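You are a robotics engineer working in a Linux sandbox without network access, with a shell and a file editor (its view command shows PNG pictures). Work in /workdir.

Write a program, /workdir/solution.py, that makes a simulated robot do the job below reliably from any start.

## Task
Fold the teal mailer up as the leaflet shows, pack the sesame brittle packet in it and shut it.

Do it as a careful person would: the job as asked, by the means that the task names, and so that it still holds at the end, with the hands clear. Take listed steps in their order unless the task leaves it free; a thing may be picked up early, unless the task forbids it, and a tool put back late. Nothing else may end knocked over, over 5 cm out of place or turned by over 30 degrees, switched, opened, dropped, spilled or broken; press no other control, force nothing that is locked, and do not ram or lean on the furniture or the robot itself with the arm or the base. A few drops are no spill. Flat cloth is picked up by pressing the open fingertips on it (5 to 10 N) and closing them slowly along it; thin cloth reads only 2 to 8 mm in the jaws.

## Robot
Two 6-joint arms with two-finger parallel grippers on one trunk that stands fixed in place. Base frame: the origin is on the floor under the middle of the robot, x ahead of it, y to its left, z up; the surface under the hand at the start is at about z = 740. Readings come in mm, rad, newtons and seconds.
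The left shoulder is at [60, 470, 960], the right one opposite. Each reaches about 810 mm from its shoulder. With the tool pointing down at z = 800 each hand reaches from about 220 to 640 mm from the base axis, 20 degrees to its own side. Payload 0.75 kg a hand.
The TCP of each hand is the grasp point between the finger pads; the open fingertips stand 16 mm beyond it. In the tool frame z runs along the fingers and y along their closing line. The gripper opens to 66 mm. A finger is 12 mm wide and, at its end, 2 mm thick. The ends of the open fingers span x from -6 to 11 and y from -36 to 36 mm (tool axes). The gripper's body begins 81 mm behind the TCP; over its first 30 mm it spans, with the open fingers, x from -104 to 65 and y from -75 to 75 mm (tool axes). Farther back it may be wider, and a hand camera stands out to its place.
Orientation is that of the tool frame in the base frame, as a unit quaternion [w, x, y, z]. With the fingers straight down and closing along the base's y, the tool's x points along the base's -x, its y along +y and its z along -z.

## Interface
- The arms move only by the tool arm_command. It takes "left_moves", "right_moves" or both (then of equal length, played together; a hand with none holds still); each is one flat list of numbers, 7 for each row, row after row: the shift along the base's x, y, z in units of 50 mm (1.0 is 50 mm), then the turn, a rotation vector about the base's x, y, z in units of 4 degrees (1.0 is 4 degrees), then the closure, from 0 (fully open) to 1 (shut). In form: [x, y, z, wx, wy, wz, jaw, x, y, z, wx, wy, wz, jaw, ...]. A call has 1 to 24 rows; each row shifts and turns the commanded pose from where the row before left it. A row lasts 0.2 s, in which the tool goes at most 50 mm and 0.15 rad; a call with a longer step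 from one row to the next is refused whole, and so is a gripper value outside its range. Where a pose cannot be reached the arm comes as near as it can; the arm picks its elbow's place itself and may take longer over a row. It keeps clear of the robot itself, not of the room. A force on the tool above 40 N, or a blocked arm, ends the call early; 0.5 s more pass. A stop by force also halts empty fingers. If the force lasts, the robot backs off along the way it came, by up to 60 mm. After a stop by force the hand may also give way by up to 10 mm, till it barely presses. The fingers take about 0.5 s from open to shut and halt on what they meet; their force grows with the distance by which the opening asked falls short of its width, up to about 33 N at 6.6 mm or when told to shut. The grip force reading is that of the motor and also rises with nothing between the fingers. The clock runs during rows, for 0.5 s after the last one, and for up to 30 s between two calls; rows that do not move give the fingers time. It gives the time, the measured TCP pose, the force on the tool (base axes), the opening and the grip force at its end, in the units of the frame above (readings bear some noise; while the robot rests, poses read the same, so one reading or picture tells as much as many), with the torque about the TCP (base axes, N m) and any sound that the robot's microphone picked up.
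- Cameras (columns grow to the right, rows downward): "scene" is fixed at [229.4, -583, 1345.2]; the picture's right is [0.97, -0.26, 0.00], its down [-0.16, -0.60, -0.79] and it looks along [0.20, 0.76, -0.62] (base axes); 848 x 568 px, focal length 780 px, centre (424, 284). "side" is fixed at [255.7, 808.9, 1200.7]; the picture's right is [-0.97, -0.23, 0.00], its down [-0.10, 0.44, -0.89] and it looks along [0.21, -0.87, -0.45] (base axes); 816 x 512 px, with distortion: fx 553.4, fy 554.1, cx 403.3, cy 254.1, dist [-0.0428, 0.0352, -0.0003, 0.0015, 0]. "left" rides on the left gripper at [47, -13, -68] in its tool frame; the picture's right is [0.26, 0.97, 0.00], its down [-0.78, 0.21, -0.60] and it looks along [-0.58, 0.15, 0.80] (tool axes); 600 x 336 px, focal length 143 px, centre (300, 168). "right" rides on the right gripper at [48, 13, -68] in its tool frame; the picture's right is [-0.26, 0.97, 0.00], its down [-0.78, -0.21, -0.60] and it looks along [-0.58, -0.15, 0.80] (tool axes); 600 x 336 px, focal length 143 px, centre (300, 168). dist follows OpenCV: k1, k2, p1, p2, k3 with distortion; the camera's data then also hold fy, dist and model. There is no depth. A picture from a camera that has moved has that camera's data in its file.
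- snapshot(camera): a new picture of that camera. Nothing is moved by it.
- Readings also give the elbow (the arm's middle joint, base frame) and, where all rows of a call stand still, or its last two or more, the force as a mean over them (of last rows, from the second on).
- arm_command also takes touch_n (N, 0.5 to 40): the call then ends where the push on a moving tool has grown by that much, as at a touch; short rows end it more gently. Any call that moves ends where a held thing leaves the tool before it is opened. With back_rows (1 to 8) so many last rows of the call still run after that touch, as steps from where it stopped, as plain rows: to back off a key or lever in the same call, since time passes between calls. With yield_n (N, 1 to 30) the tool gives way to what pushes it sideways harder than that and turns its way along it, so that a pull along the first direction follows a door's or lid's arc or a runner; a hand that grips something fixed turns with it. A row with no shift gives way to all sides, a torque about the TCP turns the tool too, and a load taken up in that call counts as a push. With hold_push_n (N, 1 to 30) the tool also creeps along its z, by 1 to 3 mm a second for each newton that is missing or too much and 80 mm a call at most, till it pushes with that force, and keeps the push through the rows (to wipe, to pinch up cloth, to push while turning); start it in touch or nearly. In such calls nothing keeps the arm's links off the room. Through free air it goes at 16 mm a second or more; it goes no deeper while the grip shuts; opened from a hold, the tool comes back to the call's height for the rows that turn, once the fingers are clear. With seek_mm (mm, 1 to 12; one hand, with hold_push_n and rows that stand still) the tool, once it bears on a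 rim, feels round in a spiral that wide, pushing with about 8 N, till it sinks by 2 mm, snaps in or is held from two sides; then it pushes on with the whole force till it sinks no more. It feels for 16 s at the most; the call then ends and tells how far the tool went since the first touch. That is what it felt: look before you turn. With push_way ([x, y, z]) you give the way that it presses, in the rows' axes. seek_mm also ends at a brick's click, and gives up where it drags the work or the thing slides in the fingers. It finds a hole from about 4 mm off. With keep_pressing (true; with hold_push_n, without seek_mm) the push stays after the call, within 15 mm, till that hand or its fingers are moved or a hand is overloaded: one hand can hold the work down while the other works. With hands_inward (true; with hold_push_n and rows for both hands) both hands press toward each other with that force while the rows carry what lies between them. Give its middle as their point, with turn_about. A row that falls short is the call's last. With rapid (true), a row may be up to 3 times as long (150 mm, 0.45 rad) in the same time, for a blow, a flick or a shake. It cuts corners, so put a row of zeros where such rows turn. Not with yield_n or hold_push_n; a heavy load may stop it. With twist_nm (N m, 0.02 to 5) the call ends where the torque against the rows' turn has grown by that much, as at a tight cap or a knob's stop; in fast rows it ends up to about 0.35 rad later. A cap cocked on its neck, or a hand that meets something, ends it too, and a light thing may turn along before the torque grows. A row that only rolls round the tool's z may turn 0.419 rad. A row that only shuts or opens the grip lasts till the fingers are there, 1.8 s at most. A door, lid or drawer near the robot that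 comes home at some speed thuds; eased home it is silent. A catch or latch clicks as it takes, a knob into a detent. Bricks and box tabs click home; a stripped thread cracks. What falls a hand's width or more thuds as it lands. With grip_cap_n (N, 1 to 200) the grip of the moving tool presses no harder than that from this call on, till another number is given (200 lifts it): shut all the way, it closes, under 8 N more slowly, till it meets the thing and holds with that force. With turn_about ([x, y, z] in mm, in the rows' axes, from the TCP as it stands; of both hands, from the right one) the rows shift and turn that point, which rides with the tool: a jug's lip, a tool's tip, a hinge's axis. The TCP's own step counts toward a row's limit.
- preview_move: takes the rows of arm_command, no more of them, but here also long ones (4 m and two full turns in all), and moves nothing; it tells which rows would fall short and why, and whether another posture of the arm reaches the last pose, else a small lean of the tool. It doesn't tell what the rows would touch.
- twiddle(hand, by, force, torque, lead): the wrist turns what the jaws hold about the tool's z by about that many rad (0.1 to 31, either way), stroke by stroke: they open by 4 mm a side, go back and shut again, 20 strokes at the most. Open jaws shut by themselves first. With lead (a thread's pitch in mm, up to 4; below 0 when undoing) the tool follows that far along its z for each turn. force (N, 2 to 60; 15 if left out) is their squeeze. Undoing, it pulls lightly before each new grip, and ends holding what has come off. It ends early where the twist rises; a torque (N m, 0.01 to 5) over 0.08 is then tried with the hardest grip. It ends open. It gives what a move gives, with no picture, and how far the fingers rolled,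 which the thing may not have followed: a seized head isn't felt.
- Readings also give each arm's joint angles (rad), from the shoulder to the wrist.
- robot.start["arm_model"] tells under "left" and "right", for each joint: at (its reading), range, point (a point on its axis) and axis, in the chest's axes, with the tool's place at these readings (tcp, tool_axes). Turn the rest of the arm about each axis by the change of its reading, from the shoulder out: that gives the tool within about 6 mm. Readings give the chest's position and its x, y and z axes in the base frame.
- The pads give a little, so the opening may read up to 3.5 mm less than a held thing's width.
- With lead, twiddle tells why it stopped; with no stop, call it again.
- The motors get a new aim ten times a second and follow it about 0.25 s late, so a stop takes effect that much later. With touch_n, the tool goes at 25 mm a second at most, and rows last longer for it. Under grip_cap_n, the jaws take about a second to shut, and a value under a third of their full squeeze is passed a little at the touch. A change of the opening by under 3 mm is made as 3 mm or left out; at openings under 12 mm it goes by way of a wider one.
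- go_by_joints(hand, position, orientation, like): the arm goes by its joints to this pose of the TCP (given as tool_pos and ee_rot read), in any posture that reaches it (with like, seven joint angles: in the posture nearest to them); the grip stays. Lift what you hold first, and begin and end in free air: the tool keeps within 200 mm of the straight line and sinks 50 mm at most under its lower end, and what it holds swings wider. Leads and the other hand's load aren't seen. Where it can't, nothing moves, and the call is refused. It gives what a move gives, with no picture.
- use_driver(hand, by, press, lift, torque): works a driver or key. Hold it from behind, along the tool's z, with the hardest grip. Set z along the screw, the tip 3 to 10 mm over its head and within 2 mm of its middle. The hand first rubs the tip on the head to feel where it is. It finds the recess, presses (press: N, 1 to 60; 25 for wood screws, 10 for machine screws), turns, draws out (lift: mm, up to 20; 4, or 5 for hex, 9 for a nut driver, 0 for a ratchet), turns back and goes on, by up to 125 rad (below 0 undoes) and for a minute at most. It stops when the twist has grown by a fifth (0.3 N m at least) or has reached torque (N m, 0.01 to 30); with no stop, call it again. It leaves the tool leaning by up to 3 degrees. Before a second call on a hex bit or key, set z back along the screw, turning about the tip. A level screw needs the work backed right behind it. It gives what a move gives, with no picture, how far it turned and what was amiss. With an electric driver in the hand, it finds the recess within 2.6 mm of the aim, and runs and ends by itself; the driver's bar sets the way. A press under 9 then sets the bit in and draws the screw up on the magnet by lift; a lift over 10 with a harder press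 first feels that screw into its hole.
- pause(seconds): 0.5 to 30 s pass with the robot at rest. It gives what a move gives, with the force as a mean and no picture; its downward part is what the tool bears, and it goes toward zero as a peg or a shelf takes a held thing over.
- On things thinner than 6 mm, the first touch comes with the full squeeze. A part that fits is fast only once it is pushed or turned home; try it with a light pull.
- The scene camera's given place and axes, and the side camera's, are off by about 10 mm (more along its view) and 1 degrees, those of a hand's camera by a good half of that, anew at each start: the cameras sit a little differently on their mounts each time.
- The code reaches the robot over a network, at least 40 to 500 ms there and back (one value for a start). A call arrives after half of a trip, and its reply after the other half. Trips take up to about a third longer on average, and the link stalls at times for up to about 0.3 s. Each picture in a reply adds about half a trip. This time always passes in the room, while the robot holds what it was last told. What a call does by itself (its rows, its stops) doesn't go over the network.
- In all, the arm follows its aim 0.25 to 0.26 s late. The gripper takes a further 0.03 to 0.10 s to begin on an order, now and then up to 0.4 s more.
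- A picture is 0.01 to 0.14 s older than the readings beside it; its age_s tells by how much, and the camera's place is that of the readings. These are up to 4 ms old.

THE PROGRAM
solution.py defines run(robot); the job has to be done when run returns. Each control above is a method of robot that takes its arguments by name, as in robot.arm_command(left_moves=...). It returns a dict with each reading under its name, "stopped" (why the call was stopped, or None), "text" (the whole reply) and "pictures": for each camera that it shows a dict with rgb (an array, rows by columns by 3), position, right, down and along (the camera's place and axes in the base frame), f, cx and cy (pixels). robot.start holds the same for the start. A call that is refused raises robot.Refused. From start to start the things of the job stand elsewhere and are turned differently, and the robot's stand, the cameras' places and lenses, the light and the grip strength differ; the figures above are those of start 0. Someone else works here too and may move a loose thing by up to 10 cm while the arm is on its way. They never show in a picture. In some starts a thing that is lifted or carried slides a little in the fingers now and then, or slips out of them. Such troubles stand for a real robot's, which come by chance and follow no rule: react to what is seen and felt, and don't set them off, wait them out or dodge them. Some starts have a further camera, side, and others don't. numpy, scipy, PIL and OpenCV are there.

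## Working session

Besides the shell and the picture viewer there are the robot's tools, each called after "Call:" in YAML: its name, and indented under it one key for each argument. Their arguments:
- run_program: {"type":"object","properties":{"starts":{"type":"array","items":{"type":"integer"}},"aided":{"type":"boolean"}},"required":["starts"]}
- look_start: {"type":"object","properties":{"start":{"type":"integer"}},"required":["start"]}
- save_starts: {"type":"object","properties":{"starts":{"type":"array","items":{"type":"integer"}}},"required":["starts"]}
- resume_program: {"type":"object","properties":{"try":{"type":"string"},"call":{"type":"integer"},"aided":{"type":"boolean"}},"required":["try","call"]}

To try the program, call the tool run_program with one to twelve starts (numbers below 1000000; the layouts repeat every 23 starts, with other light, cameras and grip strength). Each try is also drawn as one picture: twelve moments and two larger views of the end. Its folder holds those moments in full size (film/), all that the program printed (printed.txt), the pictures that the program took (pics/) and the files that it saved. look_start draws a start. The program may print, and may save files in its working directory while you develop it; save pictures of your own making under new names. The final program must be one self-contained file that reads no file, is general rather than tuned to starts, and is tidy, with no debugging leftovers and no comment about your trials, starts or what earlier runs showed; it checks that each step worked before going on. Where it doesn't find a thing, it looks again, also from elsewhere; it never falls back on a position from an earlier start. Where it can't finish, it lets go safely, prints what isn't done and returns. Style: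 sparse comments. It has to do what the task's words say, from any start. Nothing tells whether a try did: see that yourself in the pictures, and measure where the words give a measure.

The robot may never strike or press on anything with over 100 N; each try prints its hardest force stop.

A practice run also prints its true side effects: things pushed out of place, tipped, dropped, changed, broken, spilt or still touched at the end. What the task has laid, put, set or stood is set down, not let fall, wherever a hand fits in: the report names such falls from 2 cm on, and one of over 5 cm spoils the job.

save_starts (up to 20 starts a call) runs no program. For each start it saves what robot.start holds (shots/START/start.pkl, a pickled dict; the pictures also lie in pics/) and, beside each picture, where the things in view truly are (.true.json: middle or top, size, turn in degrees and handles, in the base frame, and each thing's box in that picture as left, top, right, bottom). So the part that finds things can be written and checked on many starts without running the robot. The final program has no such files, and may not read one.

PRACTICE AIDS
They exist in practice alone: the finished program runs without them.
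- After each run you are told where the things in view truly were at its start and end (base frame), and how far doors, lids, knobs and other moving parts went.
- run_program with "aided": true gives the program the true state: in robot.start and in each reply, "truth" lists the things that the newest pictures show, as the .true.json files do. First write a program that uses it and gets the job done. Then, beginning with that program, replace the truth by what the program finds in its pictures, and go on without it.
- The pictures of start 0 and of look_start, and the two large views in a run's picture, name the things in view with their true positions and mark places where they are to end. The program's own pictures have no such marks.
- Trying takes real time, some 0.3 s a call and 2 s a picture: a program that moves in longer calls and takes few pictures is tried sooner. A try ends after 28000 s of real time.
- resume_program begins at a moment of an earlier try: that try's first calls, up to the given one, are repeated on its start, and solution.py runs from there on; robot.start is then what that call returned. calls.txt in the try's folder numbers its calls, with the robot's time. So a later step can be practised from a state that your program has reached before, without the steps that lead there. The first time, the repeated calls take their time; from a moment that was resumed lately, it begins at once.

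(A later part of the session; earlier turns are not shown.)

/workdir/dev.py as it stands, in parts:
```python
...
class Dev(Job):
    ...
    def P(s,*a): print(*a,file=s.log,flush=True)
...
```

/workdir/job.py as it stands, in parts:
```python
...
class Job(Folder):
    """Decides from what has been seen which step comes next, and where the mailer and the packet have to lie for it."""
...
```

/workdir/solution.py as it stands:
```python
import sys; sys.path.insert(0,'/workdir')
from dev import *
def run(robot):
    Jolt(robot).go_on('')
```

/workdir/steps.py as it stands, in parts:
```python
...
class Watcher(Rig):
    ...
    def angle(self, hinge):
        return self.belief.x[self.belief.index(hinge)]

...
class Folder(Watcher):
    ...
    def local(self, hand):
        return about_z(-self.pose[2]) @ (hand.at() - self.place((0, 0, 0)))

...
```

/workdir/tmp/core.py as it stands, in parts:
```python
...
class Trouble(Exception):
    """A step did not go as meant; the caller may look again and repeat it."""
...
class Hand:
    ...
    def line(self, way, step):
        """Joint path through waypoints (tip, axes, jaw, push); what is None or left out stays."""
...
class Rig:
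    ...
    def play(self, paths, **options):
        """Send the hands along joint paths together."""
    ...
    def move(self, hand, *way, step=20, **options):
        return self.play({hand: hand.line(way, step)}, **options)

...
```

Call:
run_program:
  starts: [23008,4603,4610,4617]
  aided: true

```text
start 23008: the program ran to its end; ended at 872 s after 585 calls; force stops 0; side effects: none; picture: runs/070_start23008/film.png
truly, at the start (base frame, mm): teal mailer middle [406.0, 178.0, 741.0], turned -14.0 degrees; sesame brittle packet middle [336.0, -45.0, 753.0], turned 126.0 degrees; teal mailer inside top [407.0, 182.0, 743.0], turned -14.0 degrees; teal mailer left front ear middle [284.0, 127.0, 741.0], turned to -0.0 degrees (shut 90.0, open 0.0); teal mailer front wall middle [386.0, 100.0, 741.0], turned to 0.0 degrees (shut 90.0, open 0.0); teal mailer left outer wall middle [297.0, 205.0, 741.0], turned to -0.0 degrees (shut 90.0, open 0.0); teal mailer lid middle [445.0, 333.0, 741.0], turned to -0.0 degrees (shut 90.0, open 0.0); teal mailer right front ear middle [489.0, 75.0, 741.0], turned to -0.0 degrees (shut 90.0, open 0.0); teal mailer tuck flap middle [463.0, 406.0, 741.0], turned to -0.0 degrees (shut 90.0, open 0.0); teal mailer left wall top middle [268.0, 213.0, 741.0], turned to 0.0 degrees (shut 90.0, open 0.0); teal mailer left lid wing middle [354.0, 357.0, 741.0], turned to 0.0 degrees (shut 90.0, open 0.0); teal mailer left inner wall middle [239.0, 220.0, 741.0], turned to 0.0 degrees (shut 90.0, open 0.0); teal mailer back wall middle [426.0, 256.0, 741.0], turned to -0.0 degrees (shut 90.0, open 0.0); teal mailer right lid wing middle [536.0, 311.0, 741.0], turned to 0.0 degrees (shut 90.0, open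 0.0); holder bar middle [385.0, 471.0, 750.0], turned -180.0 degrees; filter lever middle [286.0, -260.0, 749.0], turned -120.0 degrees
truly, at the end (base frame, mm): teal mailer middle [364.0, -30.0, 741.0], turned -13.0 degrees; teal mailer inside top [364.0, -27.0, 743.0], turned -13.0 degrees; teal mailer lid middle [364.0, -30.0, 792.0], turned to 91.5 degrees (shut 90.0, open 0.0); teal mailer front wall middle [351.0, -83.0, 768.0], turned to 89.4 degrees (shut 90.0, open 0.0); teal mailer tuck flap middle [352.0, -80.0, 767.0], turned to 88.0 degrees (shut 90.0, open 0.0); teal mailer right wall top middle [444.0, -49.0, 795.0], turned to 83.4 degrees (shut 90.0, open 0.0); teal mailer left wall top middle [283.0, -11.0, 795.0], turned to 82.2 degrees (shut 90.0, open 0.0); teal mailer left lid wing middle [291.0, -13.0, 773.0], turned to 91.0 degrees (shut 90.0, open 0.0); teal mailer right inner wall middle [440.0, -49.0, 769.0], turned to 95.8 degrees (shut 90.0, open 0.0); teal mailer left front ear middle [276.0, -41.0, 767.0], turned to 89.5 degrees (shut 90.0, open 0.0); teal mailer back wall middle [376.0, 22.0, 768.0], turned to 91.0 degrees (shut 90.0, open 0.0); teal mailer right outer wall middle [447.0, -50.0, 768.0], turned to 89.5 degrees (shut 90.0, open 0.0); teal mailer left inner wall middle [287.0, -12.0, 769.0], turned to 96.9 degrees (shut 90.0, open 0.0); teal mailer left outer wall middle [280.0, -11.0, 768.0], turned to 89.5 degrees (shut 90.0, open 0.0); carbon cartridge middle [395.0, -265.0, 776.0], turned 90.0 degrees; filter lever middle [286.0, -260.0, 749.0], turned -120.0 degrees
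truly, parts that move: teal mailer left front ear turns from 90 (shut) to 0 (open) degrees: -0 at the start, -10.9 to 155.7 on the way, 89.5 at the end; teal mailer front wall turns from 90 (shut) to 0 (open) degrees: 0 at the start, 0 to 139.9 on the way, 89.4 at the end; teal mailer left outer wall turns from 90 (shut) to 0 (open) degrees: -0 at the start, -0 to 90.5 on the way, 89.5 at the end; teal mailer lid turns from 90 (shut) to 0 (open) degrees: -0 at the start, -77.3 to 91.5 on the way, 91.5 at the end; teal mailer right front ear turns from 90 (shut) to 0 (open) degrees: -0 at the start, -10.9 to 155.6 on the way, 89.5 at the end; teal mailer tuck flap turns from 90 (shut) to 0 (open) degrees: -0 at the start, -4.2 to 124.3 on the way, 88 at the end; teal mailer left wall top turns from 90 (shut) to 0 (open) degrees: 0 at the start, -0.1 to 99.4 on the way, 82.2 at the end; teal mailer left lid wing turns from 90 (shut) to 0 (open) degrees: 0 at the start, 0 to 157.6 on the way, 91 at the end

start 4603: the program ran to its end; ended at 985 s after 590 calls; force stops 0; side effects: none; picture: runs/070_start4603/film.png
truly, at the start (base frame, mm): teal mailer middle [388.0, 162.0, 741.0], turned -66.0 degrees; sesame brittle packet middle [413.0, -142.0, 753.0], turned 4.0 degrees; teal mailer inside top [392.0, 164.0, 743.0], turned -66.0 degrees; teal mailer left back ear middle [418.0, 291.0, 741.0], turned to 0.0 degrees (shut 90.0, open 0.0); teal mailer left lid wing middle [498.0, 313.0, 741.0], turned to 0.0 degrees (shut 90.0, open 0.0); teal mailer left outer wall middle [343.0, 266.0, 741.0], turned to -0.0 degrees (shut 90.0, open 0.0); teal mailer left wall top middle [331.0, 293.0, 741.0], turned to 0.0 degrees (shut 90.0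, open 0.0); teal mailer right front ear middle [358.0, 34.0, 741.0], turned to -0.0 degrees (shut 90.0, open 0.0); holder bar middle [435.0, 421.0, 750.0], turned -180.0 degrees; teal mailer left inner wall middle [319.0, 320.0, 741.0], turned to 0.0 degrees (shut 90.0, open 0.0); teal mailer back wall middle [462.0, 195.0, 741.0], turned to -0.0 degrees (shut 90.0, open 0.0); teal mailer right inner wall middle [457.0, 5.0, 741.0], turned to 0.0 degrees (shut 90.0, open 0.0); teal mailer lid middle [534.0, 226.0, 741.0], turned to -0.0 degrees (shut 90.0, open 0.0); teal mailer right wall top middle [445.0, 32.0, 741.0], turned to 0.0 degrees (shut 90.0, open 0.0); holder bar middle [435.0, 473.0, 750.0], turned -180.0 degrees; teal mailer right outer wall middle [433.0, 59.0, 741.0], turned to -0.0 degrees (shut 90.0, open 0.0)
truly, at the end (base frame, mm): teal mailer middle [368.0, -28.0, 741.0], turned -16.0 degrees; teal mailer inside top [369.0, -25.0, 743.0], turned -16.0 degrees; teal mailer lid middle [368.0, -28.0, 792.0], turned to 91.5 degrees (shut 90.0, open 0.0); teal mailer front wall middle [352.0, -81.0, 768.0], turned to 89.4 degrees (shut 90.0, open 0.0); teal mailer tuck flap middle [353.0, -78.0, 767.0], turned to 88.0 degrees (shut 90.0, open 0.0); teal mailer right wall top middle [447.0, -51.0, 795.0], turned to 82.2 degrees (shut 90.0, open 0.0); teal mailer left wall top middle [288.0, -5.0, 795.0], turned to 81.7 degrees (shut 90.0, open 0.0); teal mailer right lid wing middle [439.0, -49.0, 773.0], turned to 90.4 degrees (shut 90.0, open 0.0); teal mailer right front ear middle [438.0, -81.0, 767.0], turned to 89.5 degrees (shut 90.0, open 0.0); teal mailer right inner wall middle [443.0, -50.0, 769.0], turned to 97.0 degrees (shut 90.0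, open 0.0); teal mailer left lid wing middle [297.0, -8.0, 773.0], turned to 93.0 degrees (shut 90.0, open 0.0); teal mailer back wall middle [383.0, 23.0, 768.0], turned to 91.1 degrees (shut 90.0, open 0.0); teal mailer right outer wall middle [450.0, -52.0, 768.0], turned to 89.5 degrees (shut 90.0, open 0.0); teal mailer left inner wall middle [292.0, -6.0, 769.0], turned to 97.4 degrees (shut 90.0, open 0.0); teal mailer left outer wall middle [285.0, -4.0, 768.0], turned to 89.5 degrees (shut 90.0, open 0.0); filter lever middle [336.0, -309.0, 749.0], turned -120.0 degrees
truly, parts that move: teal mailer left back ear turns from 90 (shut) to 0 (open) degrees: 0 at the start, -70.5 to 150.9 on the way, 89.5 at the end; teal mailer left lid wing turns from 90 (shut) to 0 (open) degrees: 0 at the start, 0 to 159.3 on the way, 93 at the end; teal mailer left outer wall turns from 90 (shut) to 0 (open) degrees: -0 at the start, -0 to 90.5 on the way, 89.5 at the end; teal mailer left wall top turns from 90 (shut) to 0 (open) degrees: 0 at the start, -0.1 to 99.3 on the way, 81.7 at the end; teal mailer right front ear turns from 90 (shut) to 0 (open) degrees: -0 at the start, -7.3 to 156 on the way, 89.5 at the end; teal mailer left inner wall turns from 90 (shut) to 0 (open) degrees: 0 at the start, 0 to 109.3 on the way, 97.4 at the end; teal mailer back wall turns from 90 (shut) to 0 (open) degrees: -0 at the start, -0.2 to 159.9 on the way, 91.1 at the end; teal mailer right inner wall turns from 90 (shut) to 0 (open) degrees: 0 at the start, -0.1 to 101.1 on the way, 97 at the end

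start 4610: the program ran to its end; ended at 859 s after 574 calls; force stops 0; side effects: none; picture: runs/070_start4610/film.png
truly, at the start (base frame, mm): teal mailer middle [290.0, 134.0, 741.0], turned -70.0 degrees; sesame brittle packet middle [488.0, -62.0, 753.0], turned -145.0 degrees; teal mailer inside top [294.0, 135.0, 743.0], turned -70.0 degrees; teal mailer right inner wall middle [349.0, -27.0, 741.0], turned to 0.0 degrees (shut 90.0, open 0.0); teal mailer right wall top middle [339.0, 0.0, 741.0], turned to 0.0 degrees (shut 90.0, open 0.0); teal mailer right outer wall middle [329.0, 28.0, 741.0], turned to -0.0 degrees (shut 90.0, open 0.0); holder bar middle [385.0, 471.0, 750.0], turned -180.0 degrees; teal mailer right back ear middle [401.0, 61.0, 741.0], turned to 0.0 degrees (shut 90.0, open 0.0); teal mailer right front ear middle [252.0, 7.0, 741.0], turned to -0.0 degrees (shut 90.0, open 0.0); holder bar middle [385.0, 523.0, 750.0], turned -180.0 degrees; teal mailer left lid wing middle [409.0, 277.0, 741.0], turned to 0.0 degrees (shut 90.0, open 0.0); teal mailer right lid wing middle [473.0, 100.0, 741.0], turned to 0.0 degrees (shut 90.0, open 0.0); teal mailer back wall middle [366.0, 161.0, 741.0], turned to -0.0 degrees (shut 90.0, open 0.0); teal mailer front wall middle [215.0, 107.0, 741.0], turned to 0.0 degrees (shut 90.0, open 0.0); carbon cartridge middle [395.0, -265.0, 776.0], turned 90.0 degrees; teal mailer left back ear middle [329.0, 261.0, 741.0], turned to 0.0 degrees (shut 90.0, open 0.0)
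truly, at the end (base frame, mm): teal mailer middle [366.0, -36.0, 741.0], turned -14.0 degrees; teal mailer inside top [367.0, -32.0, 743.0], turned -14.0 degrees; teal mailer lid middle [366.0, -35.0, 792.0], turned to 91.5 degrees (shut 90.0, open 0.0); teal mailer front wall middle [353.0, -88.0, 768.0], turned to 89.4 degrees (shut 90.0, open 0.0); teal mailer tuck flap middle [353.0, -85.0, 767.0], turned to 88.0 degrees (shut 90.0, open 0.0); teal mailer right wall top middle [446.0, -56.0, 795.0], turned to 83.4 degrees (shut 90.0, open 0.0); teal mailer left wall top middle [285.0, -16.0, 795.0], turned to 82.0 degrees (shut 90.0, open 0.0); teal mailer right lid wing middle [438.0, -53.0, 773.0], turned to 90.5 degrees (shut 90.0, open 0.0); teal mailer back wall middle [379.0, 16.0, 768.0], turned to 91.0 degrees (shut 90.0, open 0.0); teal mailer right inner wall middle [442.0, -55.0, 769.0], turned to 95.8 degrees (shut 90.0, open 0.0); teal mailer left lid wing middle [294.0, -17.0, 773.0], turned to 91.0 degrees (shut 90.0, open 0.0); teal mailer left front ear middle [278.0, -46.0, 767.0], turned to 89.5 degrees (shut 90.0, open 0.0); teal mailer right outer wall middle [449.0, -56.0, 768.0], turned to 89.5 degrees (shut 90.0, open 0.0); teal mailer left inner wall middle [289.0, -17.0, 769.0], turned to 97.2 degrees (shut 90.0, open 0.0); teal mailer left outer wall middle [282.0, -15.0, 768.0], turned to 89.5 degrees (shut 90.0, open 0.0); carbon cartridge middle [395.0, -265.0, 776.0], turned 90.0 degrees
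truly, parts that move: teal mailer right inner wall turns from 90 (shut) to 0 (open) degrees: 0 at the start, -0.1 to 109.3 on the way, 95.8 at the end; teal mailer right wall top turns from 90 (shut) to 0 (open) degrees: 0 at the start, 0 to 98.6 on the way, 83.4 at the end; teal mailer right outer wall turns from 90 (shut) to 0 (open) degrees: -0 at the start, -0.6 to 90.5 on the way, 89.5 at the end; teal mailer right back ear turns from 90 (shut) to 0 (open) degrees: 0 at the start, -69.7 to 149.6 on the way, 89.5 at the end; teal mailer right front ear turns from 90 (shut) to 0 (open) degrees: -0 at the start, -9.3 to 157.4 on the way, 89.5 at the end; teal mailer left lid wing turns from 90 (shut) to 0 (open) degrees: 0 at the start, 0 to 158.9 on the way, 91 at the end; teal mailer right lid wing turns from 90 (shut) to 0 (open) degrees: 0 at the start, 0 to 156.9 on the way, 90.5 at the end; teal mailer back wall turns from 90 (shut) to 0 (open) degrees: -0 at the start, -0.3 to 159.7 on the way, 91 at the end

start 4617: the program ran to its end; ended at 1218 s after 608 calls; force stops 0; side effects: none; picture: runs/070_start4617/film.png
truly, at the start (base frame, mm): teal mailer middle [438.0, 31.0, 741.0], turned 61.0 degrees; sesame brittle packet middle [379.0, -226.0, 753.0], turned -136.0 degrees; teal mailer inside top [435.0, 33.0, 743.0], turned 61.0 degrees; teal mailer right back ear middle [420.0, 162.0, 741.0], turned to 0.0 degrees (shut 90.0, open 0.0); teal mailer back wall middle [368.0, 70.0, 741.0], turned to -0.0 degrees (shut 90.0, open 0.0); carbon cartridge middle [395.0, -365.0, 776.0], turned 90.0 degrees; teal mailer right outer wall middle [492.0, 130.0, 741.0], turned to -0.0 degrees (shut 90.0, open 0.0); teal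 mailer right lid wing middle [343.0, 191.0, 741.0], turned to 0.0 degrees (shut 90.0, open 0.0); teal mailer lid middle [299.0, 108.0, 741.0], turned to -0.0 degrees (shut 90.0, open 0.0); teal mailer right wall top middle [507.0, 156.0, 741.0], turned to 0.0 degrees (shut 90.0, open 0.0); teal mailer right inner wall middle [521.0, 182.0, 741.0], turned to 0.0 degrees (shut 90.0, open 0.0); pleated sleeve middle [505.0, -400.0, 782.0], turned 90.0 degrees; teal mailer left inner wall middle [356.0, -119.0, 741.0], turned to 0.0 degrees (shut 90.0, open 0.0); teal mailer right front ear middle [559.0, 86.0, 741.0], turned to -0.0 degrees (shut 90.0, open 0.0); teal mailer front wall middle [509.0, -7.0, 741.0], turned to 0.0 degrees (shut 90.0, open 0.0); teal mailer left back ear middle [318.0, -23.0, 741.0], turned to 0.0 degrees (shut 90.0, open 0.0)
truly, at the end (base frame, mm): teal mailer inside top [368.0, -32.0, 743.0], turned -14.0 degrees; teal mailer lid middle [367.0, -36.0, 792.0], turned to 91.5 degrees (shut 90.0, open 0.0); teal mailer front wall middle [354.0, -89.0, 768.0], turned to 89.4 degrees (shut 90.0, open 0.0); teal mailer tuck flap middle [355.0, -86.0, 767.0], turned to 88.0 degrees (shut 90.0, open 0.0); teal mailer right wall top middle [447.0, -57.0, 795.0], turned to 82.3 degrees (shut 90.0, open 0.0); teal mailer left wall top middle [287.0, -16.0, 795.0], turned to 81.8 degrees (shut 90.0, open 0.0); teal mailer back wall middle [380.0, 16.0, 768.0], turned to 91.0 degrees (shut 90.0, open 0.0); teal mailer left lid wing middle [296.0, -18.0, 773.0], turned to 91.7 degrees (shut 90.0, open 0.0); teal mailer right inner wall middle [444.0, -56.0, 769.0], turned to 96.9 degrees (shut 90.0, open 0.0); teal mailer left front ear middle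 [280.0, -46.0, 767.0], turned to 89.5 degrees (shut 90.0, open 0.0); teal mailer right outer wall middle [451.0, -57.0, 768.0], turned to 89.5 degrees (shut 90.0, open 0.0); teal mailer left inner wall middle [291.0, -17.0, 769.0], turned to 97.3 degrees (shut 90.0, open 0.0); teal mailer left outer wall middle [284.0, -15.0, 768.0], turned to 89.5 degrees (shut 90.0, open 0.0); holder bar middle [385.0, 371.0, 750.0], turned -180.0 degrees; carbon cartridge middle [395.0, -365.0, 776.0], turned 90.0 degrees; filter lever middle [286.0, -360.0, 749.0], turned -120.0 degrees
truly, parts that move: teal mailer right back ear turns from 90 (shut) to 0 (open) degrees: 0 at the start, -54 to 152.8 on the way, 89.5 at the end; teal mailer back wall turns from 90 (shut) to 0 (open) degrees: -0 at the start, -0.1 to 154.9 on the way, 91 at the end; teal mailer right outer wall turns from 90 (shut) to 0 (open) degrees: -0 at the start, -1.1 to 90.5 on the way, 89.5 at the end; teal mailer right lid wing turns from 90 (shut) to 0 (open) degrees: 0 at the start, 0 to 158.2 on the way, 92.1 at the end; teal mailer lid turns from 90 (shut) to 0 (open) degrees: -0 at the start, -75.1 to 91.5 on the way, 91.5 at the end; teal mailer right wall top turns from 90 (shut) to 0 (open) degrees: 0 at the start, 0 to 99.4 on the way, 82.3 at the end; teal mailer right inner wall turns from 90 (shut) to 0 (open) degrees: 0 at the start, 0 to 108.9 on the way, 96.9 at the end; teal mailer left inner wall turns from 90 (shut) to 0 (open) degrees: 0 at the start, -0.1 to 109.7 on the way, 97.3 at the end
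```

```bash
cd /workdir; ./sm 070 130 40; grep -h END runs/070*/log.txt | sed 's/{.*}//'
```

```text
#### 070_start23008
  > JOLT [ 10.3 -41.7   6.7]
100 TROUBLE the mailer has moved 
== 113 the front wall up try 1 cpu 12 
  > JOLT [-23.9  56.6   2.8]
183 TROUBLE the mailer has moved 
== 196 the right front ear in try 1 cpu 18 
  > JOLT [ 1.1 26.1  6.4]
245 TROUBLE the mailer has moved 
== 258 the left front ear in try 1 cpu 22 
  > JOLT [-47.3 -61.5  -9.2]
378 TROUBLE the mailer has moved 
== 391 the left wing folded try 1 cpu 30 
  > JOLT [-14.5 -21.4  14.6]
528 TROUBLE the mailer has moved 
== 560 the lid shut try 2 cpu 42 
LEFT []
#### 070_start4603
  > JOLT [-28.7  -1.1   0.6]
31 TROUBLE the mailer has moved 
== 44 the front wall creased try 1 cpu 9 
  > JOLT [-12.7  64.9  12. ]
135 TROUBLE the right arm cannot reach [482.  21. 820.] 
== 148 the back wall up try 1 cpu 15 
232 doubt ['right back ear']   0.85/441 [85 86 78 85] @ 387 42 -90 err 5 1 -1 
  > JOLT [-33.4 -64.3   4.7]
313 TROUBLE the mailer has moved 
326 doubt ['right top', 'right inner']   0.75/580 [72 80 60 85] @ 382 35 -89 err 6 -1 0 
== 350 the right side wall locked try 2 cpu 36 
406 doubt ['left wing']   0.73/295 [61 91 82 61] @ 367 2 -89 err 6 -2 0 
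== 406 the left wing folded try 1 cpu 42 
419 doubt ['left wing']   0.75/305 [66 90 87 60] @ 366 1 -89 err 5 -2 0 
  > JOLT [ 78.3 -28.4  14.7]
427 TROUBLE the mailer has moved 
== 440 the right wing folded try 1 cpu 49 
462 doubt ['right wing']   0.71/264 [62 71 90 67] @ 363 6 -90 err 5 -2 0 
  > JOLT [25.9  2.6 12. ]
494 TROUBLE the mailer has moved 
== 507 the packet inside try 1 cpu 58 
LEFT []
#### 070_start4610
  > JOLT [ 10.3 -41.7   6.7]
100 TROUBLE the mailer has moved 
== 113 the front wall up try 1 cpu 12 
  > JOLT [-23.9  56.6   2.8]
183 TROUBLE the mailer has moved 
== 196 the right front ear in try 1 cpu 17 
  > JOLT [ 1.1 26.1  6.4]
245 TROUBLE the mailer has moved 
== 258 the left front ear in try 1 cpu 21 
  > JOLT [-40.9 -27.7   3. ]
374 TROUBLE the mailer has moved 
== 387 the left wing folded try 1 cpu 28 
  > JOLT [-90.9  30.9  -6.8]
517 TROUBLE the mailer has moved 
== 549 the lid shut try 2 cpu 38 
LEFT []
#### 070_start4617
  > JOLT [-28.7  -1.1   0.6]
31 TROUBLE the mailer has moved 
== 44 the front wall creased try 1 cpu 8 
  > JOLT [ 28.9 -34.1  -3.2]
163 TROUBLE the mailer has moved 
== 176 the back wall up try 1 cpu 15 
  > JOLT [-47.8  33.6 -13.4]
340 TROUBLE the mailer has moved 
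353 doubt ['right top', 'right inner']   0.74/550 [65 85 58 88] @ 377 43 -88 err 2 4 0 
== 377 the right side wall locked try 2 cpu 36 
  > JOLT [-20.5 -37.2 -11.9]
441 TROUBLE the mailer has moved 
== 454 the right wing folded try 1 cpu 42 
476 doubt ['right wing']   0.74/254 [56 72 81 86] @ 365 6 -90 err 2 4 0 
  > JOLT [ 73.7 -38.8 -15. ]
504 TROUBLE the mailer has moved 
== 517 the packet inside try 1 cpu 50 
LEFT []
END 585 [364. -30. -13.]  [361.0, -34.0, 756.0]
END 590 [368. -28. -16.]  [362.0, -33.0, 756.0]
END 574 [366. -36. -14.]  [363.0, -37.0, 756.0]
END 608 [367. -36. -14.]  [367.0, -40.0, 756.0]
```

```bash
cd /workdir && grep -H "TROUBLE" runs/06*/log.txt | cut -c1-170 | awk -F'TROUBLE' '{print $2}' | sed 's/[0-9.]\+/N/g' | sort | uniq -c | sort -rn | head -20; grep -H "held thing" runs/06*/log.txt | cut -c1-150 | head -20; grep -H "packet down" runs/0[67]*/log.txt | awk '{print $4}' | sort -n | uniq -c | tr '\n' ' '
```

```text
      9  the packet is not where it was seen 
      9  stopped in row N (left hand): the force on the tool passed its limit at N N (the readings are from after the stop); the commanded pos
      6  stopped in row N (left hand): the force on the tool passed its limit at N N (the readings are from after the stop); the commanded po
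      4  the right arm cannot reach [ N -N  N] 
      1  the packet is not in the fingers w+=N lid=-N tilt N
      1  the mailer cannot be made out  tilt N
      1  stopped in row N (left hand): the force on the tool passed its limit at N N (the readings are from after the stop); the commanded p
runs/060_start5/log.txt:  > 364 ['stopped in row 9 (right hand): the held thing left the tool; the commanded pose is now the measured one']
runs/061_start10/log.txt:  > 266 ['stopped in row 4 (left hand): the held thing left the tool; the commanded pose is now the measured one']
runs/061_start2/log.txt:  > 315 ['stopped in row 1 (right hand): the held thing left the tool; the commanded pose is now the measured one']
runs/061_start7/log.txt:  > 266 ['stopped in row 9 (left hand): the held thing left the tool; the commanded pose is now the measured one']
runs/061_start7/log.txt:  > 311 ['stopped in row 9 (right hand): the held thing left the tool; the commanded pose is now the measured one']
runs/062_start11/log.txt:  > 308 ['stopped in row 9 (right hand): the held thing left the tool; the commanded pose is now the measured one']
runs/062_start15/log.txt:  > 295 ['stopped in row 6 (left hand): the held thing left the tool; the commanded pose is now the measured one']
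runs/062_start17/log.txt:  > 315 ['stopped in row 9 (left hand): the held thing left the tool; the commanded pose is now the measured one']
runs/062_start18/log.txt:  > 272 ['stopped in row 9 (left hand): the held thing left the tool; the commanded pose is now the measured one']
runs/062_start18/log.txt:  > 317 ['stopped in row 9 (right hand): the held thing left the tool; the commanded pose is now the measured one']
runs/062_start21/log.txt:  > 307 ['stopped in row 9 (right hand): the held thing left the tool; the commanded pose is now the measured one']
runs/062_start8/log.txt:  > 268 ['stopped in row 6 (left hand): the held thing left the tool; the commanded pose is now the measured one']
runs/062_start8/log.txt:  > 306 ['stops so far: 1, the hardest at 40 N', 'stopped in row 6 (left hand): the held thing left the tool; the commanded po
runs/064_start1/log.txt:  > 284 ['stopped in row 6 (left hand): the held thing left the tool; the commanded pose is now the measured one']
runs/064_start1/log.txt:  > 312 ['stopped in row 6 (left hand): the held thing left the tool; the commanded pose is now the measured one']
runs/064_start1/log.txt:  > 340 ['stopped in row 6 (left hand): the held thing left the tool; the commanded pose is now the measured one']
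runs/064_start1/log.txt:  > 344 ['stopped in row 6 (left hand): the held thing left the tool; the commanded pose is now the measured one']
runs/064_start1/log.txt:  > 371 ['stopped in row 6 (left hand): the held thing left the tool; the commanded pose is now the measured one']
runs/064_start1/log.txt:  > 399 ['stopped in row 6 (left hand): the held thing left the tool; the commanded pose is now the measured one']
runs/065_start116/log.txt:  > 292 ['stopped in row 9 (left hand): the held thing left the tool; the commanded pose is now the measured one']
     11 47.5      33 47.6      27 47.7       5 47.8       6 47.9 
```

```bash
cd /workdir && cat >> dev.py <<'E'
class Slip(Dev):
    TROUBLES=14; slipped=()
    def lead_packet(s,tip,R):
        what='pack' if s.angle('front')>60 else 'park'
        if what in s.slipped: return Job.lead_packet(s,tip,R)
        s.slipped+=(what,); f=[0.2,0.4,0.55,0.75,1][int(abs(s.belief.x[25:31].sum())*1e5)%5]; real=s.move
        def part(hand,*way):
            path=hand.line(way,20); s.play({hand:path[:max(1,int(f*len(path)))]})
        s.move=part; Job.lead_packet(s,tip,R); del s.move
        s.carrying=False; s.move(s.right,(None,None,0.15),(),(None,None,1)); s.P('  > SLIP',f,s.local(s.right)); raise Trouble('slip')
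    def see_packet(s,*a,**k):
        r=Job.see_packet(s,*a,**k); t=s.truth.get('sesame brittle packet',{}); s.P('   true',t.get('centre'),t.get('yaw'),t.get('tilt')); return r
E
printf "import sys; sys.path.insert(0,'/workdir')\nfrom dev import *\ndef run(robot):\n    Slip(robot).go_on('')\n" > solution.py
```

```text
(no output)
```

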